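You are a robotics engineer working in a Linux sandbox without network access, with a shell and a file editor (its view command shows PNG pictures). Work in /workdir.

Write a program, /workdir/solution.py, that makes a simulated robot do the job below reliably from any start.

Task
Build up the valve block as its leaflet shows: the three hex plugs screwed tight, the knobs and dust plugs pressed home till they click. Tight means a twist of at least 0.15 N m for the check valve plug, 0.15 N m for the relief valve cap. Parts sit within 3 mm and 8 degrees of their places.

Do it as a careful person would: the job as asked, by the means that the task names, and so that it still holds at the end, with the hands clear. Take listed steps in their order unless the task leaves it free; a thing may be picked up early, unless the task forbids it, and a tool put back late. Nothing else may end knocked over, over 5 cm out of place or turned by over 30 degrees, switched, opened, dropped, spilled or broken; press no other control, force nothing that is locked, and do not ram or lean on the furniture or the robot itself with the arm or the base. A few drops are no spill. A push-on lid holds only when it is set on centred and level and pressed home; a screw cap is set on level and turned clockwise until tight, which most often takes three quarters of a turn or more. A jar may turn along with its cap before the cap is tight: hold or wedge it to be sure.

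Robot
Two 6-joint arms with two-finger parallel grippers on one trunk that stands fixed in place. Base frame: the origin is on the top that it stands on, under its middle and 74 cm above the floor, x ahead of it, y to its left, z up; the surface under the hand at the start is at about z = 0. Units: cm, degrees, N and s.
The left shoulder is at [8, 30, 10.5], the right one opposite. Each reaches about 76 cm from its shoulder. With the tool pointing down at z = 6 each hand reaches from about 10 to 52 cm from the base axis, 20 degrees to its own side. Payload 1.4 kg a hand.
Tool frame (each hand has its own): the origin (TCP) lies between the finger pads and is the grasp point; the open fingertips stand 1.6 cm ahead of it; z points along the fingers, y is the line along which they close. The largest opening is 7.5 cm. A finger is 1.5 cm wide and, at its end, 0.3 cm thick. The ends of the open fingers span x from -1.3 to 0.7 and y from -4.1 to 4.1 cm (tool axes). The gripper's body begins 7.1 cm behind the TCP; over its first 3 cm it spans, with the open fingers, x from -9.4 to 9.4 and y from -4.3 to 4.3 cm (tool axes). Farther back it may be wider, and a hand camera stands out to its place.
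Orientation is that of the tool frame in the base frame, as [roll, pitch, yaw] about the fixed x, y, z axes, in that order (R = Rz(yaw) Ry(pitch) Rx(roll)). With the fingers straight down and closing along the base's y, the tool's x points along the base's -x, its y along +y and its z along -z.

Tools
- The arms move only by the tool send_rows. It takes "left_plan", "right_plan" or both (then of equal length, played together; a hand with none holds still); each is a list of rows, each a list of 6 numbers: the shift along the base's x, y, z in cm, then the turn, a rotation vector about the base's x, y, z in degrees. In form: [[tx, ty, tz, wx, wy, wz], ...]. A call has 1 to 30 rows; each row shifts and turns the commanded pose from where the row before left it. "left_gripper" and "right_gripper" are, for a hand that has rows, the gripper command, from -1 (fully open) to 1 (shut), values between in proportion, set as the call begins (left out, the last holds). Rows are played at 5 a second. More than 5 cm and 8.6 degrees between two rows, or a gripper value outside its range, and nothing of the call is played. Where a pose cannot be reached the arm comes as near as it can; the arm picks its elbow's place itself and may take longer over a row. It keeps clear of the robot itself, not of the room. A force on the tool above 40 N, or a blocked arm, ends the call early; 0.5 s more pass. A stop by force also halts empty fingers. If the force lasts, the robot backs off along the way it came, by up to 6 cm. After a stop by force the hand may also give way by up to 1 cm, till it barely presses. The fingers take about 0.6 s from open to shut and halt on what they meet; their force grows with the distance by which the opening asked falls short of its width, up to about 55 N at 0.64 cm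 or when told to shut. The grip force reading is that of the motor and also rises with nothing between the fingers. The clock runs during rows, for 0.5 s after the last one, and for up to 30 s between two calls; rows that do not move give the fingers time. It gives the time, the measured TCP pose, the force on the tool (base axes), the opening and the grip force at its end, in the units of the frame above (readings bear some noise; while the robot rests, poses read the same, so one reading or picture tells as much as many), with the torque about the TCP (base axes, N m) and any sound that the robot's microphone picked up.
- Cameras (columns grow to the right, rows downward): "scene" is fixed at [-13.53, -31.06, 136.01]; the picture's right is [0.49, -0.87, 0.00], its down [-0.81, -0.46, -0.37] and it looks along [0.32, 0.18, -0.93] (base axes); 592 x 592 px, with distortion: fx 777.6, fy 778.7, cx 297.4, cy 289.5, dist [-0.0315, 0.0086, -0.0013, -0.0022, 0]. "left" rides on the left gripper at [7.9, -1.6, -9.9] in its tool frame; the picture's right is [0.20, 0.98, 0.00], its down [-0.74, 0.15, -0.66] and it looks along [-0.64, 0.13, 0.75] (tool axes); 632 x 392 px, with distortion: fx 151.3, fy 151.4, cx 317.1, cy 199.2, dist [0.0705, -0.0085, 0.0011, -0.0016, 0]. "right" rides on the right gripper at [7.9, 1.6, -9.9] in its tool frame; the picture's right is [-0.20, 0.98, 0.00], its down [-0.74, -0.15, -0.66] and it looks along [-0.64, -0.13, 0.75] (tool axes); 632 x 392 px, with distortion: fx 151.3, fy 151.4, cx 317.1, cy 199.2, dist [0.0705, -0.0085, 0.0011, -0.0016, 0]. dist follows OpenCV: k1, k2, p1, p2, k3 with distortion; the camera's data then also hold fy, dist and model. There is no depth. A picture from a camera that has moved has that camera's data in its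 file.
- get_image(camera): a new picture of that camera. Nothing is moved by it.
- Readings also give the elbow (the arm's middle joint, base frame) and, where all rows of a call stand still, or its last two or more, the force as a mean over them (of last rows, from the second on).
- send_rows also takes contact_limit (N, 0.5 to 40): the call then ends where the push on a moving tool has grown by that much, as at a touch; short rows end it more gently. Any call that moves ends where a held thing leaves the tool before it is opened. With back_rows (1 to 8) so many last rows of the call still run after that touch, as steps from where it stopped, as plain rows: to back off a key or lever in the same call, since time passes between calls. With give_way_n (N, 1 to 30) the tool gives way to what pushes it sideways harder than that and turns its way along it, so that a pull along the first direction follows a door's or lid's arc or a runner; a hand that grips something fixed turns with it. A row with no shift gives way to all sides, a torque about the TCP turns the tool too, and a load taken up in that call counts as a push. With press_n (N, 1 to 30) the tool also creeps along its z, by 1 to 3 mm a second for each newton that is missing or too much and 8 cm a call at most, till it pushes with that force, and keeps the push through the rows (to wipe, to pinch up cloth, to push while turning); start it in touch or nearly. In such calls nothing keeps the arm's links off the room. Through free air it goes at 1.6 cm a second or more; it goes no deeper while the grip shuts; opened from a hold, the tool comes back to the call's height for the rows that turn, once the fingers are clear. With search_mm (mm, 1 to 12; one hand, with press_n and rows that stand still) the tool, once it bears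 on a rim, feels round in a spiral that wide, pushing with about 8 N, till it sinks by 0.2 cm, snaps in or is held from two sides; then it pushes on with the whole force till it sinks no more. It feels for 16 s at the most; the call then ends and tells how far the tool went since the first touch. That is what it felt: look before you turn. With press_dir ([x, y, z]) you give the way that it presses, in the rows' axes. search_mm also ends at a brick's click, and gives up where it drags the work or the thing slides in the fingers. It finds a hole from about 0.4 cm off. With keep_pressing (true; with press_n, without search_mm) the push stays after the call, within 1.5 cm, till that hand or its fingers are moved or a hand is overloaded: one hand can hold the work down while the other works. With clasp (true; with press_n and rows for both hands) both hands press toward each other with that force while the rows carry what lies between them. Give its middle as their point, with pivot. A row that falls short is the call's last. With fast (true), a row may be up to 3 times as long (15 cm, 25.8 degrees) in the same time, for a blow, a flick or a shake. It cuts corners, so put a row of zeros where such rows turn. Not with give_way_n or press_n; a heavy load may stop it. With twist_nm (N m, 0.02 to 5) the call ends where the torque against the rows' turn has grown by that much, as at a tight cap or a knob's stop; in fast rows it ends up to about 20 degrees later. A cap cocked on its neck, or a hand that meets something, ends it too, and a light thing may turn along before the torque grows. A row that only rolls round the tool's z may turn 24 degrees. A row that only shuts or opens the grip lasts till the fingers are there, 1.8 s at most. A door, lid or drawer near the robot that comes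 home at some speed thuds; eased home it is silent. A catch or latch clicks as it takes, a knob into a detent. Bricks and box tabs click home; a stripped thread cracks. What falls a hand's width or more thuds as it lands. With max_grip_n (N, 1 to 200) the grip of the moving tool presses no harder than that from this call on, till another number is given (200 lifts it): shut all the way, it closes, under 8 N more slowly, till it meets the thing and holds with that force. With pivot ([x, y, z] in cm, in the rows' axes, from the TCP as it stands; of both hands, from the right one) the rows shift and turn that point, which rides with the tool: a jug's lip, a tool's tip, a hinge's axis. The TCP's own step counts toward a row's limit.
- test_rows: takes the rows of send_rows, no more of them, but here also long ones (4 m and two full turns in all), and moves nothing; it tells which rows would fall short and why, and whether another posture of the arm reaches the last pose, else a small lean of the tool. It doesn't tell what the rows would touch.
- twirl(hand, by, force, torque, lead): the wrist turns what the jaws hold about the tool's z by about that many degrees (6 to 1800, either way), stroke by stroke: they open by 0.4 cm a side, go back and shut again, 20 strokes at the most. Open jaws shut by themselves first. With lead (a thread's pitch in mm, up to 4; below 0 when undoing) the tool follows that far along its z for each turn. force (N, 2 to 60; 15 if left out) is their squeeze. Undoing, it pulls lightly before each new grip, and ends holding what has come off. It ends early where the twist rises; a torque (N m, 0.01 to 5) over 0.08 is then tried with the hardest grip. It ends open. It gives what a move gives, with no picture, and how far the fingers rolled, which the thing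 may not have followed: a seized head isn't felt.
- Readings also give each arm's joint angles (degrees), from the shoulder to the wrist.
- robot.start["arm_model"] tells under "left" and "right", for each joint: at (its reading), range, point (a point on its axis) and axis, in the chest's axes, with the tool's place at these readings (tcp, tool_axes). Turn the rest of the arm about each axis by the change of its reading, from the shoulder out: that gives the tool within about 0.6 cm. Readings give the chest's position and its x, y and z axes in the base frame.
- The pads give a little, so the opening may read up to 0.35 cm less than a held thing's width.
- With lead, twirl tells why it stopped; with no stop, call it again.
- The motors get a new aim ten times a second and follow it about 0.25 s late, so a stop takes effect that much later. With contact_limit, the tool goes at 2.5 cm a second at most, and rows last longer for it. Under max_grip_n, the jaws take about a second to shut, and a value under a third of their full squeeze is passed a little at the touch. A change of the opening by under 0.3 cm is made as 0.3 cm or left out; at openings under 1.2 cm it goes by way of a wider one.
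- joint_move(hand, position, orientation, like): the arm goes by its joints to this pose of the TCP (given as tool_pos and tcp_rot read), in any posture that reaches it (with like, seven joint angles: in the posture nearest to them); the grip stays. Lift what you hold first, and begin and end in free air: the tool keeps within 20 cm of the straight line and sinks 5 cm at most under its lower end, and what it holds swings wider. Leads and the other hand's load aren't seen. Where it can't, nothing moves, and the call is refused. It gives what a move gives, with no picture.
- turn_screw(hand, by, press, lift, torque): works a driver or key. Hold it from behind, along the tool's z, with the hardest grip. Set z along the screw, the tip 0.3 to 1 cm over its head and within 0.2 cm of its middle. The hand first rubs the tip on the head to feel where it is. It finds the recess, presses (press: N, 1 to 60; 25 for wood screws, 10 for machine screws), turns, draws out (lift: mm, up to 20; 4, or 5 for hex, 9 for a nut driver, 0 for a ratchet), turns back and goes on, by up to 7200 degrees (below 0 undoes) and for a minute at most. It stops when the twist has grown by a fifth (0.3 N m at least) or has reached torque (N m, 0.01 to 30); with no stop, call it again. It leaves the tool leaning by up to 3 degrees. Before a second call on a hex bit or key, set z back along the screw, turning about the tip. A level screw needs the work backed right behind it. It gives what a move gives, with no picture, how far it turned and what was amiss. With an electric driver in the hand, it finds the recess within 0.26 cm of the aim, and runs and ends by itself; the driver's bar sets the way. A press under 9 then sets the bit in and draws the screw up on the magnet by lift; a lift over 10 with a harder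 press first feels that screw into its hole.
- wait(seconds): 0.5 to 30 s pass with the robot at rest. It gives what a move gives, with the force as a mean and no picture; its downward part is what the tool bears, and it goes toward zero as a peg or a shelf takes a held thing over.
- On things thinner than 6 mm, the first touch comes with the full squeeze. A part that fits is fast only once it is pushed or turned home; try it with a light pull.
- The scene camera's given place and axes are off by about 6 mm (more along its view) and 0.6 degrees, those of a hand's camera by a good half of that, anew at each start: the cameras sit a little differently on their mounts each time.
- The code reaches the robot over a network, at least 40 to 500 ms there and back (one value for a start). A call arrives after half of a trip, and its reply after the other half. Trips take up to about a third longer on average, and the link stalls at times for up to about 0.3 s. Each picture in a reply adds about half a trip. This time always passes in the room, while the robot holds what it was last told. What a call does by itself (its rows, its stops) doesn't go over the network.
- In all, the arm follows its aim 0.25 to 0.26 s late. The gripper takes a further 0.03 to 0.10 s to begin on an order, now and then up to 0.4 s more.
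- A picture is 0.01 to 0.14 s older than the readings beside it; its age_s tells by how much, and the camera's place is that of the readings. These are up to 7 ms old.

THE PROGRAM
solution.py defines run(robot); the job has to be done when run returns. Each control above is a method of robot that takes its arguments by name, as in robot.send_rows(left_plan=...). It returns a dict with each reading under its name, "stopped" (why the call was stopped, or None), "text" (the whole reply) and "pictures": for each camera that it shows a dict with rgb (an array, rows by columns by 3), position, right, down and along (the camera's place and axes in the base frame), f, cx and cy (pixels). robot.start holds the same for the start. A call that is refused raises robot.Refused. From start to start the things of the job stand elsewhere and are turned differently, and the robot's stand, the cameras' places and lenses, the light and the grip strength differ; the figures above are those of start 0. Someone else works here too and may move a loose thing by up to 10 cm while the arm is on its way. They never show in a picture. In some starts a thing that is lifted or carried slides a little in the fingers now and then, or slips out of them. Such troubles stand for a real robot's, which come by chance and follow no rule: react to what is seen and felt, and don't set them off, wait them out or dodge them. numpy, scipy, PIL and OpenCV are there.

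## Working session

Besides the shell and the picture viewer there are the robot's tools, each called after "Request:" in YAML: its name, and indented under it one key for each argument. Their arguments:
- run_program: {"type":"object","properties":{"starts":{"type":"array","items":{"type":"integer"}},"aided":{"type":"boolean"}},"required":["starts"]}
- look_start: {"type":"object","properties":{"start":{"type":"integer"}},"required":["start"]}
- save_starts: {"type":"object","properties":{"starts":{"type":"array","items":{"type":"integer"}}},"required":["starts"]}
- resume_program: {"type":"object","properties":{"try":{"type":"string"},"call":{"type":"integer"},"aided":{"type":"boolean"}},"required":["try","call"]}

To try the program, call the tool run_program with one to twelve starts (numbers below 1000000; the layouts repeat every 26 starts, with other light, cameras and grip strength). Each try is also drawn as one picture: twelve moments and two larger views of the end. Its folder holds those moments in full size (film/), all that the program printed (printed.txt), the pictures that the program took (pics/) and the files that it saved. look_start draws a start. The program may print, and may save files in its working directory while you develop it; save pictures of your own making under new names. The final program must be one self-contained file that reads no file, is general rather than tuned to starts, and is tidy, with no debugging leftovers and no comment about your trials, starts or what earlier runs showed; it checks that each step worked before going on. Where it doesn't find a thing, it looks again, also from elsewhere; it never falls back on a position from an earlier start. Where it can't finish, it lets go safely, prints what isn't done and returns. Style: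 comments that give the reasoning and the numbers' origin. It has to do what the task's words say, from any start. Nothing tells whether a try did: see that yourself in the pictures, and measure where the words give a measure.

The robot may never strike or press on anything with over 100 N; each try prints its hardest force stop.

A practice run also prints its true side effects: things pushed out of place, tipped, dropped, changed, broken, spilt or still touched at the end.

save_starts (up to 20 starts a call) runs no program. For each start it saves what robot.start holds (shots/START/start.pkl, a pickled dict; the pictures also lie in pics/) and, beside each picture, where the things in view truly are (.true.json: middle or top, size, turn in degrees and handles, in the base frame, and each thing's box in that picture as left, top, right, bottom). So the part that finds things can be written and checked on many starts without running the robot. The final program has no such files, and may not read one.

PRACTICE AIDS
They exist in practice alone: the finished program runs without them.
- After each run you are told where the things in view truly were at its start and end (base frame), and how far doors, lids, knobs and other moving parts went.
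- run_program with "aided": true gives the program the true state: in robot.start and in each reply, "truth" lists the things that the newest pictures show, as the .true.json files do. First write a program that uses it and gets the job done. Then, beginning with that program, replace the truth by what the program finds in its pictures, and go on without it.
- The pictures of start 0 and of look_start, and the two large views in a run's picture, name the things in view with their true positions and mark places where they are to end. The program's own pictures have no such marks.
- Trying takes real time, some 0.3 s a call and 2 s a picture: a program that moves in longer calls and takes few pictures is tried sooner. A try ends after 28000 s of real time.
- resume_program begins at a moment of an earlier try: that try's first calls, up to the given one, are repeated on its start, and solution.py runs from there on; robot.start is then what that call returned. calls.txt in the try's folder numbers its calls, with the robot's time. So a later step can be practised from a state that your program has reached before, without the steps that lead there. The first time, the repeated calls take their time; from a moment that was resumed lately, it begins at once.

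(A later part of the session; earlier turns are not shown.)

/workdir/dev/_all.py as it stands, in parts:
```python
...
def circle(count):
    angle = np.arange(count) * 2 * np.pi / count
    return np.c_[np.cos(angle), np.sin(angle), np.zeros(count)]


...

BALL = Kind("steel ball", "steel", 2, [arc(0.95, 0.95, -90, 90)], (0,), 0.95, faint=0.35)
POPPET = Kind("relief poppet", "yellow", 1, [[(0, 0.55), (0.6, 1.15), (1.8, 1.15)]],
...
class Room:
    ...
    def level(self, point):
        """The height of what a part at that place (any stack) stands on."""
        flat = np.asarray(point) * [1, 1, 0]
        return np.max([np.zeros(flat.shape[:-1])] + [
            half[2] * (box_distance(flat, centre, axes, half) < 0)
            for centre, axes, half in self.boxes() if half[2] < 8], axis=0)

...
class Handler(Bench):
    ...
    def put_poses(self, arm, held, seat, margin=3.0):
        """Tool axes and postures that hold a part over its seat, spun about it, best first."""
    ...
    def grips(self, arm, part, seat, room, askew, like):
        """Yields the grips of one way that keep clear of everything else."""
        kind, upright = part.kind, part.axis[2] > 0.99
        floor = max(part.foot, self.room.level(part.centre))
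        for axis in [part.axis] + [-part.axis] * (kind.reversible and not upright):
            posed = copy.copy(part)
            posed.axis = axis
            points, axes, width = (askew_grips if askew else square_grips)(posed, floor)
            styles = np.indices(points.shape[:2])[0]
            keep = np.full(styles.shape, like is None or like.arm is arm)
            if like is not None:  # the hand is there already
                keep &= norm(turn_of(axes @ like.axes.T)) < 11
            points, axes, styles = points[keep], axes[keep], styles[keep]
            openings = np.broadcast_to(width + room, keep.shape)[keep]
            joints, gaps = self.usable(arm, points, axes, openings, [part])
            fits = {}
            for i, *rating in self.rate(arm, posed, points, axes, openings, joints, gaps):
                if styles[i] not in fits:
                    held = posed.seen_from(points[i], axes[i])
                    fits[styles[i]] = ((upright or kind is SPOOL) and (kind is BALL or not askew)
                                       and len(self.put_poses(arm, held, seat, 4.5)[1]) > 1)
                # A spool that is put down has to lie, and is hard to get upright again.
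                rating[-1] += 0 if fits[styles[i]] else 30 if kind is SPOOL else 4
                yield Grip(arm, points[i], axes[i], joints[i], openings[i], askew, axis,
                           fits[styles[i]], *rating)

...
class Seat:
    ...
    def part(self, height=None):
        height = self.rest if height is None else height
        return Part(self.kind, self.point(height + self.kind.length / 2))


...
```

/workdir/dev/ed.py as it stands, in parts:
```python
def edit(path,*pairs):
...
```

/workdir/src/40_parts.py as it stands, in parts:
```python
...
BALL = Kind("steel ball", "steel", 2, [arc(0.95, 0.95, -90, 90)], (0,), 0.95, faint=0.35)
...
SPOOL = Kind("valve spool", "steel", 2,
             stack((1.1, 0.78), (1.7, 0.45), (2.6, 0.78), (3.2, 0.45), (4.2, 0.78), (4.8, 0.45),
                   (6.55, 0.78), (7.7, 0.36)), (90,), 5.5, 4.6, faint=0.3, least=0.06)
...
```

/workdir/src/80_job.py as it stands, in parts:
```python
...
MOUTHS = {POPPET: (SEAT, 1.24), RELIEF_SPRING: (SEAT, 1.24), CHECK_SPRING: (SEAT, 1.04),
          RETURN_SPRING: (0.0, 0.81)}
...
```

```bash
cd /workdir && cat src/60_look.py src/50_room.py; cat build.sh res.sh dev/job.py dev/sum.py dev/ed.py
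```

```text
# ---------------------------------------------------------------------------------------------
# Getting about and getting one's bearings
# ---------------------------------------------------------------------------------------------


def aimed(heading, tilt=0.0, roll=0.0):
    """Tool axes: turned about the vertical, the fingertips tilted away from the hand's camera."""
    heading, tilt, roll = (np.asarray(angle, float)[..., None] for angle in (heading, tilt, roll))
    return turn(heading * UP) @ turn(tilt * [0, -1, 0]) @ turn(roll * [1, 0, 0]) @ DOWN


class Bench:
    """The two arms in their room: how they get about, and how they find out where they are."""

    def __init__(self, robot):
        self.robot = robot
        self.arms = [Arm(robot, "left"), Arm(robot, "right")]
        self.room = Room(self.arms)
        self.sightings = []
        self.views = []
        self.able = []  # the arms that are calibrated

    @property
    def block(self):
        return self.room.block

    def travel(self, arm, goal, opening=None, rest=4):
        """Takes an arm to a posture by a clear way, with the other arm folded away.

        An arm that is held up backs off the way it came, and keeps away from there.
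        """
        for other in self.arms:
            if other is not arm and not other.folded and goal is not arm.home:
                self.travel(other, other.home, rest=1)
        for _ in range(3):
            path = np.vstack([arm.joints, self.room.route(arm, goal, max(arm.width, opening or 0))])
            if arm.follow(path[1:], speed=15 if arm.load else 25, rest=rest, opening=opening):
                return
            arm.snags.append(arm.joints)
            way = np.vstack([np.linspace(*leg, 12, endpoint=False) for leg in zip(path, path[1:])])
            away = length(way, arm.joints)
            back = way[:away.argmin() + 1][::-1]
            arm.follow(back[:1 + (length(back, arm.joints) < 7).sum()], speed=10, free=False)
            if length(goal, arm.snags[-1]) < 4:
                break
        raise Trouble(f"the {arm.hand} arm did not get there")

    def view_from(self, arm, goal):
        """A picture from that posture or, if the arm cannot get there, from where it is."""
        with suppress(Trouble):
            self.travel(arm, goal, WIDE)
        return self.snap(arm)

    def snap(self, arm):
        """A hand's picture, with what its own hand and the rest of the robot hide in it."""
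        return self.furnish(arm.picture())

    def furnish(self, view):
        view.hidden = hand_mask(view.arm, view.opening)
        bulks = [[column[4 * (arm is view.arm):] for column in arm.bulk()] for arm in self.arms]
        mast = [np.outer([0, 4, 8, 12, 16, 20], UP), np.array([5.6, 5.6, 3.5, 3.5, 3.5, 3.5])]
        view.bulk = [np.concatenate(column) for column in zip(mast, *bulks)]
        return view

    def lookouts(self, arm, low, high, count=500, heights=(12, 16)):
        """Random postures in free air, with the TCP over that part of the bench."""
        random = self.room.random
        points = np.c_[random.uniform(low, high, (count, 2)), random.uniform(*heights, count)]
        outward = np.degrees(np.arctan2(*(points - arm.base).T[1::-1]))
        axes = turn(outward[:, None] * UP) @ turn(random.uniform(0, 30, (count, 1)) * [0, -1, 0])
        axes = axes @ aimed(random.uniform(-105, 105, count), 0, random.uniform(-8, 8, count))
        joints, reached = arm.solve(points, axes)
        joints = joints[reached]
        return joints[self.room.clearance(arm, joints, WIDE) > 1.5] if len(joints) else joints

    def sight(self, view, reaches=(4, 2.5, 1.5), spread=(0.15, 0.4)):
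        """Fits a hand's view to the block, and learns from it. None if the block is not seen."""
        fitted, agree, share = self.block.fit(view, view.hidden, reaches, spread)
        if agree < 60 or share < 0.5:
            return None
        self.sightings.append((view.arm, view.motors, self.block.local(fitted.eye),
                               self.block.axes.T @ fitted.axes))
        return fitted

    def fitted_view(self, view):
        """A view with its camera's pose fitted to the block, if it shows enough of that."""
        arm, hidden = view.arm, view.hidden.copy()
        for part in self.room.tall() + ([arm.load.posed(*arm.pose())] if arm.load else []):
            outline = part.points(part.kind.rings + [0, 0.15]).reshape(-1, 3)
            fill_hull(hidden, view.pixel(np.maximum(outline, [-99, -99, TOP])))
        fitted, agree, share = self.block.fit(view, hidden)
        return fitted if agree >= 40 and share > 0.4 else view

    def align(self, arm, point):
        """Corrects the arm by a look at the block, for that point near the hand."""
        view = self.snap(arm)
        fitted = self.fitted_view(view)
        arm.correct(fitted.eye + fitted.axes @ view.axes.T @ (point - view.eye) - point)
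        return fitted

    def find_mount(self, arm):
        views = []
        for opening in (WIDE, 0.0, 2.8):
            arm.hold(5, opening)
            views.append(arm.picture())
        fit_mount(arm, views)

    def calibrate_arm(self, arm):
        """Looks at the block from six unlike postures and fits the joints' offsets to that."""
        middle = self.block.origin[:2]
        postures = self.lookouts(arm, middle - [16, 22], middle + [12, 22], 900)
        hidden = hand_mask(arm, WIDE)
        worth = np.array([self.block.in_sight(view, hidden).sum()
                          / max(norm(view.eye - self.block.origin), 17) ** 2
                          for view in map(arm.view_from, postures)])
        if (worth > 0.2).sum() < 6:
            return False
        postures = postures[worth >= max(0.2, np.sort(worth)[-40:][0])]
        visited, good = [arm.joints], 0
        for _ in range(12):
            apart = np.min([norm((postures - joints) * [1, 1, 1, 1, 1, 0.4])
                            for joints in visited], axis=0)
            goal = postures[apart.argmax() if good else apart.argmin() if len(visited) == 1
                            else self.room.random.integers(len(postures))]
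            visited.append(goal)
            view = self.view_from(arm, goal)
            self.views.append(view)
            if not (good and self.sight(view, (7, 5, 3, 2, 1.5), (0.5, 1.0))):
                found = spot_block(view, hidden)
                if found is None:
                    continue
                block, fitted = found
                self.sightings.append((arm, view.motors, block.local(fitted.eye),
                                       block.axes.T @ fitted.axes))
            calibrate(self.arms, self.block, self.sightings)
            good += 1
            if good == 6:
                break
        return good >= 3

    def find_block(self):
        """The block, roughly: from the pictures at hand, or else by looking about."""
        found = spot_block(View(self.robot.start["pictures"]["scene"]))
        for attempt in range(16):
            if found:
                return found[0]
            arm = self.arms[attempt % 2]
            postures = self.lookouts(arm, [14, -40], [30, 40], 200)
            target = [26, (0, -10, 10, -25, -20, 25, 30, -35)[attempt // 2], TOP]
            hidden = hand_mask(arm, WIDE)
            probe = Block(*target[:2], 0)
            worth = [probe.in_sight(view, hidden).sum() / max(norm(view.eye - target), 24) ** 2
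                     for view in map(arm.view_from, postures)]
            found = spot_block(self.view_from(arm, postures[np.argmax(worth)]), hidden)
        raise Trouble("the block was not found")

    def bearings(self):
        for arm in self.arms:
            self.find_mount(arm)
        self.room.block = self.find_block()
        for arm in sorted(self.arms, key=lambda arm: norm(arm.base - self.block.origin)):
            if self.calibrate_arm(arm):
                self.able.append(arm)
        for view in self.views:
            view.eye, view.axes = view.arm.camera(view.motors + view.arm.offsets)
        for arm in self.able:
            arm.tint = bench_tint([view for view in self.views if view.arm is arm], self.block)
        self.views = [view for view in self.views if view.arm in self.able]
        for view in self.views:
            view.cache.clear()

    def ground_seen(self, view, hidden, cells):
        """Which cells of the bench a view shows from near enough and steeply enough."""
        way = cells - view.eye
        good = view.holds(cells, 12) & (norm(way) < 33) & (-way[:, 2] > 0.55 * norm(way))
        good &= lookup(hidden, view.pixel(cells)) == 0
        for share in (0.3, 0.65, 1.0):  # the block may be in the way
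            point = cells - way * share * (TOP - cells[:, 2:]) / -way[:, 2:]
            good &= (np.abs(self.block.local(point)[:, :2]) > BLOCK_HALF + 0.2).any(1)
        return good

    def survey(self, middle=None, radius=np.inf, views=()):
        """Yields new views till they and the given ones show that part of the bench."""
        x, y = np.meshgrid(np.arange(2, 52, 1.5), np.arange(-47, 43, 1.5) + self.block.origin[1])
        cells = np.c_[x.ravel(), y.ravel(), np.ones(x.size)]
        cells = cells[(np.abs(self.block.local(cells)[:, :2]) > BLOCK_HALF + 0.8).any(1)]
        if middle is None:
            cells = cells[cells[:, 0] > 4]
        else:
            cells = cells[norm((cells - middle)[:, :2]) < radius]
        for arm in self.arms:
            cells = cells[norm(cells - arm.base) > 6]
        if not len(cells):
            return
        unseen = np.ones(len(cells), bool)
        hidden = {arm: hand_mask(arm, WIDE, 8) for arm in self.able}
        for view in views:
            unseen &= ~self.ground_seen(view, hidden[view.arm], cells)
        nearest = np.array([norm(cells - arm.base) for arm in self.able]).argmin(0)
        for arm in sorted(self.able, key=lambda arm: -norm(arm.joints - arm.home)):
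            own = nearest == self.able.index(arm)
            if (own & unseen).sum() < 3:
                continue
            postures = self.lookouts(arm, cells[own, :2].min(0) - 10, cells[own, :2].max(0) + 10,
                                     800)
            sees = np.array([self.ground_seen(arm.view_from(joints), hidden[arm], cells)
                             for joints in postures]).reshape(-1, len(cells))
            while (gain := (sees & unseen & own).sum(1)).max(initial=0) >= 3:
                best = (gain / (norm(postures - arm.joints) + 300)).argmax()
                view = self.view_from(arm, postures[best])
                unseen &= ~(self.ground_seen(view, hidden[arm], cells) | sees[best])
                yield view

    def look_at(self, part, unlike=()):
        """A near view of a part from a free posture, if possible from another side than these."""
        level, grey = self.room.level(part.centre), part.kind.colour in GREYS
        probes = part.centre + np.vstack([np.zeros(3), part.kind.radius * circle(6)])
        options = []
        for arm in self.able:
            hidden = hand_mask(arm, WIDE, 6)
            for joints in self.lookouts(arm, part.centre[:2] - 14, part.centre[:2] + 14, 300,
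                                        (level + 5, 14)):
                view = arm.view_from(joints)
                view.hidden, view.bulk = hidden, ((), ())
                way = view.eye - part.centre
                if view.holds(probes, 25).all():
                    clear = 1 - self.room.unclear(view, probes, level, grey).mean()
                    fresh = min([0.8] + [norm(unit(way) - unit(other.eye - part.centre))
                                         for other in unlike])
                    options.append((clear ** 3 * (0.3 + fresh) / max(norm(way), 15), arm, joints))
        if not options:
            raise Trouble(f"there is no view of the {part.kind.name}")
        return self.view_from(*max(options, key=lambda option: option[0])[1:])
# ---------------------------------------------------------------------------------------------
# What the hands must keep clear of, and ways round it
# ---------------------------------------------------------------------------------------------

TRAY_TOP = 1.8
TRAY_HALF = np.array([11.0, 9.0, TRAY_TOP])
KIT_HALF = np.array([12.1, 11.6, TRAY_TOP])  # the tray of another kit, which stands to the left
FOOT_HALF = np.array([2.1, BLOCK_HALF[1] + 2.6, 0.8])  # the block's two feet


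def length(first, second):
    """Roughly how many cm the hand sweeps between two postures."""
    return norm((first - second) * [0.6, 0.6, 0.5, 0.3, 0.3, 0.15])


def box_distance(points, centre, axes, half):
    beyond = np.abs((points - centre) @ axes) - half
    return norm(np.maximum(beyond, 0)) + np.minimum(beyond.max(-1), 0)


def rod_distance(points, centre, axis, radius, half):
    along = (points - centre) @ axis
    aside = norm(points - centre - along[..., None] * axis) - radius
    along = np.abs(along) - half
    return (np.hypot(np.maximum(aside, 0), np.maximum(along, 0))
            + np.minimum(np.maximum(aside, along), 0))


def meets_box(eye, rays, reach, centre, axes, half):
    """Which rays from the eye enter a box within that reach."""
    rays, eye = rays @ axes, (eye - centre) @ axes
    ends = np.stack([-half - eye, half - eye], -2) / np.where(rays == 0, 1e-9, rays)[..., None, :]
    enter, leave = ends.min(-2).max(-1), ends.max(-2).min(-1)
    return (enter < leave) & (leave > 0) & (enter < reach)


class Room:
    """The bench with all that stands on it, as boxes and rods."""

    def __init__(self, arms):
        self.arms = arms
        self.block = None
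        self.trays = []  # (centre, axes, half sizes)
        self.kit, self.pegs = [], []
        self.parts, self.fitted = [], []  # the loose parts, and those built in
        self.surveyed = False
        # Until the leaflet is found, it is taken to be as near as it could stand.
        self.leaflets = [self.board(43.0, 0.0, 0.0, 120.0)]
        self.random = np.random.default_rng(0)

    @staticmethod
    def board(x, y, heading, half_width):
        """A leaflet on its stand, by the middle of its foot. It leans back by 18 degrees."""
        axes = turn([0, 0, heading]) @ turn([0, 18, 0])
        half = np.array([5.0, half_width, 20.0])
        return np.array([x, y, 0]) + axes @ [half[0], 0, half[2] - 4], axes, half

    def boxes(self):
        boxes = self.trays + self.kit + self.leaflets
        if not self.surveyed:  # nothing on the bench is taller than a spool in its tray
            boxes = boxes + [(np.zeros(3), np.eye(3), np.array([99, 199, 8.3]))]
        if self.block is not None:
            middle, axes = self.block.origin, self.block.axes
            boxes = boxes + [
                (middle * [1, 1, 0], axes, np.r_[BLOCK_HALF, TOP]),
                (middle * [1, 1, 0], axes, FOOT_HALF),
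                (middle + [0, -69, 0], np.eye(3), np.array([99, 20, 99])),  # the bench's end wall
                (middle + [-58, -60, 0], np.eye(3), np.array([20, 20, 99]))]  # its corner behind
< truncated lines 302-306 >
...t) * [1, 1, 0]
        return np.max([np.zeros(flat.shape[:-1])] + [
            half[2] * (box_distance(flat, centre, axes, half) < 0)
            for centre, axes, half in self.boxes() if half[2] < 8], axis=0)

    def unclear(self, view, points, level, grey=False):
        """Where a view cannot tell about parts that stand on that level.

        That is where something is in front, and for grey parts also where grey things are behind.
        """
        way = points - view.eye
        reach, rays = norm(way), unit(way)
        if grey:
            reach = np.maximum(reach, (level - view.eye[2]) / np.minimum(rays[..., 2], -1e-3) + 0.3)
        unclear = lookup(view.hidden, view.pixel(points)) > 0
        plates = [(arm.base, np.eye(3), np.array([3.9, 10.3, 0.5])) for arm in self.arms]
        for box in self.boxes() + plates:
            if box[2][2] > level + 0.1 and not (grey and any(box is tray for tray in self.trays)):
                unclear |= meets_box(view.eye, rays, reach, box[0], box[1], box[2] + 0.15 * grey)
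        for tray in self.trays if grey and level < 1 else ():
            unclear |= meets_box(view.eye, rays, norm(way), *tray)
        for centre, radius in zip(*view.bulk):
            along = rays @ (centre - view.eye)
            unclear |= ((norm(centre - view.eye) ** 2 - along ** 2 < radius ** 2)
                        & (along > 0) & (along < reach + radius * grey))
        return unclear

    def tall(self):
        """The built-in parts that stand out of the block."""
        return [part for part in self.fitted if part.at(part.kind.length)[2] > TOP + 0.3]

    def rods(self, skip=()):
        rods = [(np.zeros(3), UP, 5.0, 4.5), (np.array([-1.0, 0, 0]), UP, 3.0, 60.0)]  # the mast
        rods += [(arm.base, UP, 5.0, 13.5) for arm in self.arms] + self.pegs
        for part in self.parts + self.fitted:
            if part not in skip:
                rods += part.rods()
        return rods

    def clearance(self, arm, joints, opening, load=None, skip=(), now=False):
        """The least gap between the arm at these joint angles (any stack) and anything else.

        The leaflet, the wall and the robot itself are known less well and count as nearer.
        The other arm counts as folded away, unless the question is about now.
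        """
        centres, radii = arm.balls(joints, opening, load)
        gap = centres[..., 2].copy()
        for box in self.boxes():
            gap = np.minimum(gap, box_distance(centres, *box) - (0.7 if box[2][2] > 15 else 0))
        low, high = centres.reshape(-1, 3).min(0) - 12, centres.reshape(-1, 3).max(0) + 12
        for rod in self.rods(skip):
            if (low[:2] < rod[0][:2]).all() and (rod[0][:2] < high[:2]).all():
                gap = np.minimum(gap, rod_distance(centres, *rod))
        gap = (gap - radii).min(-1)
        gap = np.minimum(gap, arm.own_gap(joints) + 0.4)
        points = arm.chain(joints)[2]
        # With the wrist over the arm's own foot, the least error swings the whole arm about.
        gap = np.minimum(gap, norm((points[..., 4, :] - arm.base)[..., :2]) - 8)
        for snag in arm.snags:
            gap = np.minimum(gap, length(joints, snag) / 2 - 1.5)
        for other in self.arms:
            if other is not arm:
                for centre, radius in zip(*other.bulk(None if now else other.home)):
                    gap = np.minimum(gap, (norm(centres - centre) - radii - radius - 1.5).min(-1))
        return gap

    def route(self, arm, goal, opening, margin=1.5):
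        """Joint angles to pass on the way to a goal.

        The shortest way through a net of random postures; a link is checked only once a
        shortest way uses it.
        """
        start = arm.joints

        def gaps(joints):
            return self.clearance(arm, joints, opening, arm.load, now=True)

        ends = gaps(np.array([start, goal]))

        def passable(first, second):
            count = int(length(first, second) / 1.2) + 2
            joints = first + np.linspace(0, 1, count)[:, None] * (second - first)
            # Near either end the arm may be as close to things as it is there.
            needed = np.minimum.reduce([np.full(count, margin)] + [
                gap - 0.15 + 0.12 * length(joints, end) for gap, end in zip(ends, (start, goal))])
            return (gaps(joints) >= needed).all()

        if passable(start, goal):
            return goal[None]
        for scatter in (0.6, 1.2, 2.0):
            vias = start + self.random.uniform(-0.4, 1.4, (300, 1)).clip(0, 1) * (goal - start)
            vias = vias + self.random.normal(size=(300, 6)) * scatter * [8, 14, 14, 12, 8, 12]
            vias = np.clip(vias, *(arm.limits.T + arm.offsets + [[3], [-3]]))
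            nodes = np.vstack([start, goal, vias[gaps(vias) > margin + 0.3][:70]])
            cost = length(nodes[:, None], nodes) + 4
            checked = np.zeros(cost.shape, bool)
            for _ in range(120):
                before = dijkstra(cost, indices=1, return_predecessors=True)[1]
                if before[0] < 0:
                    break
                way = [0]
                while way[-1] != 1:
                    way.append(before[way[-1]])
                for i, j in zip(way, way[1:]):
                    if not checked[i, j] and not passable(nodes[i], nodes[j]):
                        cost[i, j] = cost[j, i] = 0
                        break
                    checked[i, j] = checked[j, i] = True
                else:
                    return nodes[way[1:]]
        raise Trouble("there is no clear way")
#!/bin/bash
# usage: build.sh [dev/expN.py]   (no argument: final program)
cd /workdir
python - "$@" <<'P'
import glob,sys
s='\n\n'.join(open(f).read() for f in sorted(glob.glob('src/*.py')))
if len(sys.argv)>1:
    s=s.replace('def run(robot)','def _run(robot)')+'\n\n'+open('dev/harness.py').read()+'\n\n'+''.join(open(f).read()+'\n' for f in sys.argv[1:])
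open('solution.py','w').write(s)
compile(s,'solution.py','exec')
P
#!/bin/bash
# usage: res.sh run call [extra.py]  (build for resume_program)
cd /workdir; ./build.sh dev/job.py $3; echo "RESUME=('$1',$2)" >> solution.py
# ---- tracing of the real job (dev only)
Grip.__new__.__defaults__=(0,0,0,0)
def _t(p,name,lim=99):
    T=[t for t in (_STATE['truth'] or []) if name.endswith(t['name'])]
    t=min(T,key=lambda t:norm(p-t['centre'])) if T else None
    return t if t is not None and norm(p-t['centre'])<lim else None
def _s(x):
    if isinstance(x,Part): return f"<{x.kind.name} {np.round(x.centre,2)} t{tilt_of(x.axis):.0f} g{x.gain:.1f} m{x.match:.2f}>"
    if isinstance(x,Arm): return x.hand
    if isinstance(x,Seat): return f"[{x.kind.name} {x.bore[1]:+.1f}]"
    if isinstance(x,Grip): return f"grip({x.arm.hand} tilt {tilt_of(-x.axes[:,2]):.0f} op {x.opening:.1f} direct {x.direct} askew {x.askew} risk {x.risk:.1f} left {x.left:.0f} q {np.round(x.joints[0])})"
    if isinstance(x,View): return f"pic{getattr(x,'number','')}"
    if isinstance(x,Kind): return x.name
    if isinstance(x,(tuple,list)): return ' '.join(_s(y) for y in x[:6])
    if isinstance(x,np.ndarray): return str(np.round(x,2)) if x.size<=3 else ''
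    return str(x)[:120]
def _trace(cls,name,after=None,before=None,quiet=False):
    f=cls.__dict__.get(name)
    if f is None: return
    def g(self,*a,**k):
        if before: before(self,*a)
        try: r=f(self,*a,**k)
        except Trouble as e:
            if not hasattr(e,'seen'): note('  !!',name,type(e).__name__,e); e.seen=1
            raise
        x=after(self,r,*a) if after else ''
        if not quiet: note('  '+name,_s(a),'->',_s(r),'|',x if x is not None else '')
        return r
    setattr(cls,name,g)
def _vs(part):
    t=part and _t(part.centre,part.kind.name,12)
    return t and f"truth-belief {np.round(t['centre']-part.centre,2)} tilt {t['tilt']}"
def _held(job,arm,err=0):
    if arm.load is None: return ''
    p,A=arm.pose(); c=arm.load.posed(p,A).centre+err; t=_t(c,arm.load.kind.name,4)
    return f"pic{_STATE['pics']} w {arm.width} "+(f"truth-belief(tool) {np.round((t['centre']-c)@A,2)} tilt {t['tilt']}" if t else '')
_snap=Bench.snap
def _sn(self,arm):
    v=_snap(self,arm); _LASTV[0]=v; d=_VIEWS[-1]
    d.update(load=None if arm.load is None else (arm.load.kind.name,arm.load.centre.copy(),arm.load.axis.copy()),why=[f.name for f in _tb.extract_stack()[-7:-1] if f.name!='g'],
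             parts=[(p.kind.name,p.centre.copy(),p.axis.copy(),p.perched) for p in self.room.parts],fitted=[(p.kind.name,p.centre.copy()) for p in self.room.fitted],seat=_STATE.get('seat'))
    return v
Bench.snap=_sn
def _fit0(job,seat):
    _STATE['seat']=(seat.kind.name,seat.bore); note('FIT',_s(seat),'cpu',round(_time.process_time()))
    if SNAPS: save(job,_s(seat))
def _fit1(job,r,seat):
    t=_t(seat.part().centre,seat.kind.name,5); return f"pic{_STATE['pics']} "+(f"truth {np.round(t['centre']-seat.part().centre,2)} tilt {t['tilt']}" if t else 'no truth')
_trace(Job,'fit',_fit1,_fit0)
_trace(Job,'tighten',lambda j,r,seat:(j.snap(max(j.arms,key=lambda a:norm(a.joints-a.home))) and _fit1(j,r,seat)))
_trace(Job,'is_tight',lambda j,r,arm:(j.twist(arm),arm.width))
def _again(j,arm): return f' local {np.round(arm.local,2)}'
_inh=Finder.in_hand; _LASTV=[0]
_trace(Job,'hover',lambda j,r,arm,seat:_held(j,arm)+_again(j,arm))
_trace(Handler,'touch'); _trace(Job,'over'); _trace(Job,'centre_ring'); _trace(Job,'ring_offset',lambda j,r,arm,seat:_fit1(j,r,seat)); _trace(Job,'has_dropped'); _trace(Handler,'take_stock',before=lambda j,*a:note('  STOCK'),quiet=True); _trace(Handler,'examine')
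_loc=Finder.locate
def _lo(f,views,part,*a):
    r=_loc(f,views,part,*a)
    if _tb.extract_stack()[-2].name in('take',): note('    look',_s(r),'shift',r and r.centre-part.centre,_vs(r))
    return r
Finder.locate=_lo
_trace(Job,'lower'); _trace(Job,'press_home'); _trace(Job,'recover',before=lambda j,*a:note('  RECOVER'),quiet=True)
_trace(Handler,'plan_grip',quiet=True); _trace(Handler,'set_down'); _trace(Handler,'search',before=lambda j,*a:note('  SEARCH',_s(a)))
_trace(Handler,'take',lambda j,r,grip,*a:_held(j,grip.arm)); _trace(Bench,'look_at'); _trace(Bench,'travel',quiet=True); _trace(Handler,'fetch',quiet=True)
_trace(Finder,'recheck',lambda f,r,part,view:str(_vs(r or part))+(' DOUBT' if r and r.doubtful else ''))
_trace(Finder,'find_hole',lambda f,r,k,v:k.axis); _trace(Handler,'plan_rest')
_trace(Finder,'in_hand',lambda f,r,arm,*a:f"shift {np.round(r.centre-arm.load.centre,2)}")
_trace(Arm,'push',lambda a,r,*x:(a.load.posed(*a.pose()).at(0).round(2).tolist(),a.reply[a.hand+'_wrist_force'],a.reply.get('heard'),a.width))
_h=Job.height; _HC=[0]
def _hh(arm):
    r=_h(arm)
    if _HC[0]!=_STATE['calls']: note('    height',r,arm.load.posed(*arm.pose()).at(0),arm.reply[arm.hand+'_wrist_force'],arm.reply.get('heard') or '')
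    _HC[0]=_STATE['calls']; return r
Job.height=staticmethod(_hh)
_send=Arm.send
def _sd(self,*a,**k):
    try: return _send(self,*a,**k)
    finally:
        r=self.reply
        if r['stopped'] and 'torque grew' not in r['stopped'] or 'out of reach' in r['text']: note('    STOP',self.hand,r['stopped'],[l for l in r['text'].split('\n') if 'reach' in l])
        if r.get('heard'): note('    heard',r['heard'])
Arm.send=_sd
SNAPS=True
def _prep(job,r): 
    keep(job); note('block',job.block.origin,'able',[a.hand for a in job.able],'cpu',round(_time.process_time()))
    for p in job.room.parts: note('   ',_s(p))
_trace(Job,'prepare',_prep,quiet=True)
def _main(robot):
    if 'RESUME' in globals():
        job=load(robot,*RESUME); keep(job)
        try: job.build(); print('built')
        except Trouble as e: print('Not done:',e)
        job.stand_back()
    elif 'MODE' in globals(): MODE(robot)
    else: _run(robot)
import sys,glob,re
n=int(sys.argv[1]); only=[int(x) for x in sys.argv[2:]]
for d in sorted(glob.glob(f'/workdir/runs/{n:03d}_start*'),key=lambda d:int(d.split('start')[1])):
    s=int(d.split('start')[1])
    if only and s not in only: continue
    try: L=open(d+'/notes.txt').read().split('\n')
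    except Exception: print(d,'no notes'); continue
    P=open(d+'/printed.txt').read().strip().split('\n')
    print(f'== {s} (L{s%26})',' | '.join(P[-3:])[-230:])
    seat='';hs=[];out=[]
    for l in L:
        m=re.match(r'\[(\d+) p(\d+) (\d+)s\]\s+(.*)',l)
        if not m: continue
        c,p,t,x=m.groups(); o=None
        if x.startswith('FIT'):
            seat=x[4:].split(']')[0].replace('valve ','').replace('check','ck').replace('relief','rel')+']'
        elif x.startswith('height'): hs.append(x.split()[1])
        elif x.startswith('lower'):
            if len(hs)>2: o='hops '+' '.join(hs)
            hs=[]
        elif x.startswith('!!'): o=x+(' hops '+' '.join(hs) if hs else ''); hs=[]
        elif x.startswith(('STOP','SEARCH','NOTE')): o=x[:90]
        elif x.startswith('set_down'): o='set_down'
        elif x.startswith('heard') and 'snap' not in x: o=x
        elif x.startswith('recheck'):
            m=re.search(r'truth-belief \[(.*?)\] tilt (\d+)',x); r=x.split('->')[1]
            mt=re.search(r'\] t(\d+)',r)
            if r.strip().startswith('None'): o='recheck gone '+(m.group(0) if m else '')
            elif m and (max(abs(float(v)) for v in m.group(1).split())>0.55 or ('ball' not in x and min(abs(int(m.group(2))-int(mt.group(1))),abs(180-int(m.group(2))-int(mt.group(1))) if 'spring' in x or 'ring' in x else 999)>8)): o='recheck '+r[:130]
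        elif x.startswith('hover'):
            m=re.search(r'w ([\d.]+) truth-belief\(tool\) \[(.*?)\] tilt (\d+)',x)
            if m and (max(abs(float(v)) for v in m.group(2).split())>0.5 or ('ball' not in seat and x.startswith('hover') and 6<int(m.group(3))<174)): o=x[:5]+' '+m.group(0)
        elif x.startswith(('fit','tighten')):
            m=re.search(r'truth \[(.*?)\] tilt (\d+)',x)
            if m:
                v=[float(v) for v in m.group(1).split()]; tl=int(m.group(2))
                if x.startswith('fit') and ('ck plug' in seat or 'cap' in seat): v[2]-=0.4
                if max(map(abs,v))>0.33 or ('ball' not in seat and 6<tl<174): o='BAD '+x[:5]+' '+m.group(0)
            m=re.search(r'-> (\d+)',x)
            if m and not 950<int(m.group(1))<1250: o=(o or '')+' turned '+m.group(1)
        if o: out.append(f'  [{c} p{p}] {seat} '+re.sub(r'\s+',' ',o))
    lim=int(__import__('os').environ.get('LIM',14))
    print('\n'.join(out[:lim])+(f'\n  ... {len(out)-lim} more' if len(out)>lim else '')) if out else None
def edit(path,*pairs):
    path=path if path.startswith('/') else __import__('glob').glob('/workdir/src/'+path+'*')[0]
    s=open(path).read()
    for p in pairs:
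        if len(p)==2:
            a,b=p; assert s.count(a)==1,(path,a,s.count(a)); s=s.replace(a,b)
        else:
            a,z,b=p; assert s.count(a)==1,(path,a,s.count(a)); i=s.index(a); j=s.index(z,i+1) if z else len(s); s=s[:i]+b+s[j:]
    open(path,'w').write(s)
```

```bash
cd /workdir && sed -n 283,400p src/55_find.py; sed -n 1,32p src/40_parts.py
```

```text
                fresh.centre = found.centre if found.seen else fresh.centre
                return fresh
        return None

    def in_hand(self, arm, view, reach=0.7):
        """The held part as the hand's own camera shows it; the pads leave it little freedom."""
        held, kind = arm.load, arm.load.kind
        patch = Patch(arm.in_tool(view), held.centre, np.hypot(kind.length / 2, kind.radius), 0.08)
        patch.known *= 1 - patch.cut(np.float32(hand_mask(arm, arm.width, 1)))
        level = np.linalg.inv(arm.pose()[1])
        shifts = square(reach, 0.03)
        if kind not in RINGS:  # between the pads it cannot be off to the side
            shifts = np.outer(np.arange(-reach, reach + 0.01, 0.02), level @ unit(np.cross(
                arm.pose()[1][:, 1], UP)))
        else:
            shifts = shifts @ level.T
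        return best_place([patch], held, shifts)

    def sticks_out(self, view, kind, bore, radius):
        """Whether a part's colour shows round a bore's opening, and not only down in it."""
        for patch in self.patches([view], bore, TOP, kind.colour, 1.5):
            rim = bore + (radius + 0.25) * circle(20)
            outside = patch.known * (1 - patch.shrunk(patch.paint(patch.canvas(), rim, 100)))
            return (patch.cut(colour_map(view, kind.colour)) * outside > 0.55).sum() > 25
        return False

    def seeds(self, view, levels):
        """Spots (colour, place, level) at which the view shows something of a part's size."""
        for colour in ("red", "blue", "green", "yellow", "black", "steel"):
            mask = ((colour_map(view, colour) > 0.55) & (view.hidden == 0)).astype(np.uint8)
            _, _, stats, centres = cv2.connectedComponentsWithStats(mask)
            for area, pixel in zip(stats[1:, cv2.CC_STAT_AREA], centres[1:]):
                if not 8 <= area < 4000:
                    continue
                rays = view.ray(pixel + np.array([[0, 0], [1, 0], [0, 1]]))
                solid = norm(np.cross(rays[1] - rays[0], rays[2] - rays[0]))
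                for level in levels:
                    spot = view.ground(pixel, level + 1.1)
                    size = area * solid * norm(spot - view.eye) ** 2
                    if (0.35 < size < 18 and norm(spot - view.eye) < 36 and spot[0] > -2
                            and abs(self.room.level(spot) - level) < 1 and not self.off_limits(spot)
                            and not self.room.unclear(view, spot[None], level, colour in GREYS)[0]):
                        yield colour, spot, self.room.level(spot)

    def off_limits(self, spot):
        return any(box_distance(spot * [1, 1, 0], *box) < 0
                   for box in self.room.kit[:1] + self.room.leaflets)

    def explained(self, view, colour, spot):
        """Whether a known find of that colour lies on the view's ray through a spot."""
        ray = unit(spot - view.eye)
        for part in [best_of(find) for find in self.finds] + self.room.fitted:
            aside = norm(np.cross(part.balls()[:, :3] - view.eye, ray)).min()
            if alike(part.kind.colour, colour) and aside < part.kind.radius + 0.2:
                return True
        return False

    def wanted(self):
        """The kinds that may lie about. Spools and O-rings leave their trays only by accident."""
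        return [kind for kind in KINDS if self.loose[kind] > sum(
            part.kind is kind and part.perched and not self.blanks_at(part)
            for part in self.room.parts)]

    def discover(self, views, levels=(0.0, TRAY_TOP), wanted=None):
        """Adds the things that the views show and the list does not hold yet."""
        wanted, tried = wanted or self.wanted(), []
        for view in views:
            for colour, spot, level in self.seeds(view, levels):
                kinds = [kind for kind in wanted if alike(kind.colour, colour)]
                if kinds and not self.explained(view, colour, spot) and not any(
                        norm(spot - entry[2]) < 0.7 and alike(colour, entry[1]) for entry in tried):
                    tried.append((view, colour, spot, self.identify(views, spot, level, kinds)))
        tried = [entry for entry in tried if entry[3]]
        tried.sort(key=lambda entry: -best_of(entry[3]).gain * best_of(entry[3]).match)
        for view, colour, spot, find in tried:
            if not self.explained(view, colour, spot) and all(
                    norm(best_of(find).centre - best_of(other).centre) > 1.2
                    for other in self.finds):
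                self.finds.append(find)
        self.share_out()

    def look_in_trays(self, views, thorough):
        """Spools stand in a hole of their tray, and O-rings hang on its pegs.

        After a thorough look, a spool counts as there even unseen: it is too tall to overlook.
        """
        places = [(SPOOL, SPOOL_HOLE, 0.6)] + [(kind, peg, 2.6) for peg in PEGS for kind in RINGS]
        for (middle, axes, _), (kind, place, foot) in product(self.room.trays, places):
            part = Part(kind, middle + axes @ place + (foot + kind.length / 2) * UP)
            if any(norm(part.centre - spot) < 1.5 for spot in self.emptied + [
                    find[kind].centre for find in self.finds if kind in find]):
                continue
            found = self.locate(views, part, 0.8) if kind in self.wanted() else part
            if found.match > max(kind.least, 0.15):
                part = found
            elif kind is SPOOL and thorough:
                part.gain = part.match = 0.15
            if part.match:
                part.perched = True
                self.finds.append({kind: part})
        self.share_out()
# ---------------------------------------------------------------------------------------------
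# The parts, and how they show in a picture
# ---------------------------------------------------------------------------------------------


def arc(radius, centre, low, high, steps=9):
    """Rings (height, radius) of a ball's zone between two latitudes."""
    angle = np.radians(np.linspace(low, high, steps))
    return list(zip(centre + radius * np.sin(angle), radius * np.cos(angle)))


def stack(*drums):
    """Cylinders (top, radius) that stand on each other."""
    feet = [0] + [top for top, _ in drums]
    return [[(foot, radius), (top, radius)] for foot, (top, radius) in zip(feet, drums)]


def coil(radius, length):
    return dict(pieces=stack((length, radius)), rests=(0, 90), reversible=True, waist=length / 2,
                hole=[(0, radius - 0.2), (length, radius - 0.2)], faint=0.35, squeeze=20)


def torus(radius):
    cord = arc(0.28, 0.28, -90, 90, 5)
    return dict(pieces=[[(z, radius - 0.3 + r) for z, r in cord]], rests=(0,), reversible=True,
                hole=[(z, radius - 0.3 - r) for z, r in cord], waist=0.28, width=0.5, faint=0.3,
                least=0.28, squeeze=14)


class Kind:
    """A kind of part. All are round: convex pieces, each given by rings (height, radius).
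```

```bash
cd /workdir/dev && export OMP_NUM_THREADS=1 && python - <<'E'
from ed import edit
edit('55',("(radius + 0.25) * circle(20)","(radius + 0.05) * circle(20)"),("outside > 0.55).sum() > 25","outside > 0.55).sum() > 9"))
edit('70',("""                    fits[styles[i]] = ((upright or kind is SPOOL) and (kind is BALL or not askew)
                                       and len(self.put_poses(arm, held, seat, 4.5)[1]) > 1)
""","""                    fits[styles[i]] = ready and len(self.put_poses(arm, held, seat, 4.5)[1]) > 1
"""),("""        floor = max(part.foot, self.room.level(part.centre))
        for axis in""","""        floor = max(part.foot, self.room.level(part.centre))
        # What has lodged in a bore leans by an unknown angle, so it is stood on the bench first.
        ready = ((upright or kind is SPOOL) and (kind is BALL or not askew)
                 and not (part.perched and kind in MOUTHS))
        for axis in"""))
edit('40',("faint=0.35, squeeze=20)","faint=0.35)"))
edit('/workdir/dev/sum.py',("                if x.startswith('fit') and ('ck plug' in seat or 'cap' in seat): v[2]-=0.4\n",""))
E
cd .. && ./build.sh dev/job.py && cat dev/harness.py | head -80; df -h /workdir | tail -1; du -sh runs
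```

```text
# ---- dev harness (not part of the final program)
import pickle as _pickle, traceback as _tb, time as _time, os as _os
np.set_printoptions(linewidth=200,suppress=True,precision=2)
_LOG=[]; _NOTES=[]; _STATE={'calls':0,'pics':0,'truth':None,'time':0}
def note(*a):
    _NOTES.append(f"[{_STATE['calls']} p{_STATE['pics']} {_STATE['time']:.0f}s] "+' '.join(str(np.round(x,2)) if isinstance(x,(float,np.floating,np.ndarray)) else str(x) for x in a))
class Recorder:
    def __init__(s,r): s._r=r; s.start=r.start; s.Refused=r.Refused
    def __getattr__(s,name):
        if name.startswith('_'): raise AttributeError(name)
        f=getattr(s._r,name)
        def call(**k):
            r=f(**k); _STATE['calls']+=1
            q=dict(r); q['pictures']={c:{a:b for a,b in p.items() if a!='rgb'} for c,p in r.get('pictures',{}).items()}
            if name=='get_image': _STATE['pics']+=1
            if r.get('truth'): _STATE['truth']=r['truth']
            _STATE['time']=r.get('time',_STATE['time']) or _STATE['time']
            _LOG.append((name,k,q)); return r
        return call
_VIEWS=[]
_picture=Arm.picture
def _pic(self):
    v=_picture(self); v.number=_STATE['pics']
    _VIEWS.append(dict(number=v.number,call=_STATE['calls'],hand=self.hand,motors=v.motors.copy(),opening=v.opening,offsets=self.offsets.copy(),mount=self.mount.copy(),eye=v.eye.copy(),axes=v.axes.copy(),truth=_LOG[-1][2].get('truth')))
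    return v
Arm.picture=_pic
_EXTRA={}
def _finish(robot):
    st={k:v for k,v in robot.start.items()}
    _pickle.dump(dict(start=st,log=_LOG,views=_VIEWS,extra=_EXTRA),open('log.pkl','wb'))
    open('notes.txt','w').write('\n'.join(_NOTES)+'\n')
def run(robot):
    r=Recorder(robot); t=_time.process_time()
    try: _main(r)
    except Exception: print(_tb.format_exc()[-1500:]); note(_tb.format_exc())
    print('calls',_STATE['calls'],'pics',_STATE['pics'],'cpu',round(_time.process_time()-t))
    _finish(robot)
_follow=Arm.follow
def _fol(self,path,*a,**k):
    q0=self.joints.copy(); r=_follow(self,path,*a,**k); g=np.asarray(path)[-1]
    _EXTRA.setdefault('moves',[]).append((self.hand,_STATE['calls'],q0,np.asarray(path).copy(),self.joints.copy(),self.leads.copy(),k.get('rest',2)))
    return r
Arm.follow=_fol
# ---- snapshots for resume_program
import types as _types
_ZS={}
class _Z:
    def __init__(s,a): s.b=cv2.imencode('.png',a)[1] if a.ndim==2 else cv2.imencode('.jpg',a,[cv2.IMWRITE_JPEG_QUALITY,97,cv2.IMWRITE_JPEG_SAMPLING_FACTOR,cv2.IMWRITE_JPEG_SAMPLING_FACTOR_444])[1]
class _P(_pickle.Pickler):
    def persistent_id(s,o):
        if isinstance(o,Recorder): return ('robot',)
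        if isinstance(o,Kind): return ('kind',o.name)
        if isinstance(o,type) and globals().get(o.__name__) is o and o.__module__==Kind.__module__: return ('cls',o.__name__)
    def reducer_override(s,o):
        if isinstance(o,_Z): return (cv2.imdecode,(o.b,-1))
        if type(o).__module__==Kind.__module__ and hasattr(o,'__dict__') and not isinstance(o,(type,_types.FunctionType,Exception)):
            d=dict(o.__dict__)
            if isinstance(o,View):
                d['cache']={}
                for key in ('rgb','hidden'):
                    if key in d and not isinstance(d[key],_Z): d[key]=_ZS.setdefault(id(d[key]),(d[key],None))[1] or _ZS.__setitem__(id(d[key]),(d[key],_Z(d[key]))) or _ZS[id(d[key])][1]
            import copyreg
            return (copyreg._reconstructor,(type(o),object,None),d)
        return NotImplemented
class _U(_pickle.Unpickler):
    def persistent_load(s,p):
        if p[0]=='robot': return s.robot
        if p[0]=='kind': return next(k for k in KINDS if k.name==p[1])
        return globals()[p[1]]
_SAVED={}
def save(job,tag=''):
    n=_STATE['calls']+_STATE.get('base',0)
    _P(open(f'snap_{n}.pkl','wb')).dump((job,_TRUTH)); note('SNAP',n,tag)
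def load(robot,run,n):
    u=_U(open(f'/workdir/runs/{run}/snap_{n}.pkl','rb')); u.robot=robot; _STATE['base']=n
    job,t=u.load(); _TRUTH[:]=t; _EXTRA['from']=(run,n); return job
_TRUTH=[]
def keep(b):
    _EXTRA.update(block=(*b.block.origin[:2],b.block.heading),offsets={a.hand:a.offsets for a in b.arms},mount={a.hand:a.mount for a in b.arms},shift={a.hand:a.shift for a in b.arms},tint={a.hand:getattr(a,'tint',None) for a in b.arms})
def truth_parts(b):
/dev/vda        252G  6.1G   76G   8% /
4.5G	runs
```

```bash
free -m; nproc
```

```text
               total        used        free      shared  buff/cache   available
Mem:            3984         370        3205          13         651        3613
Swap:              0           0           0
2
```

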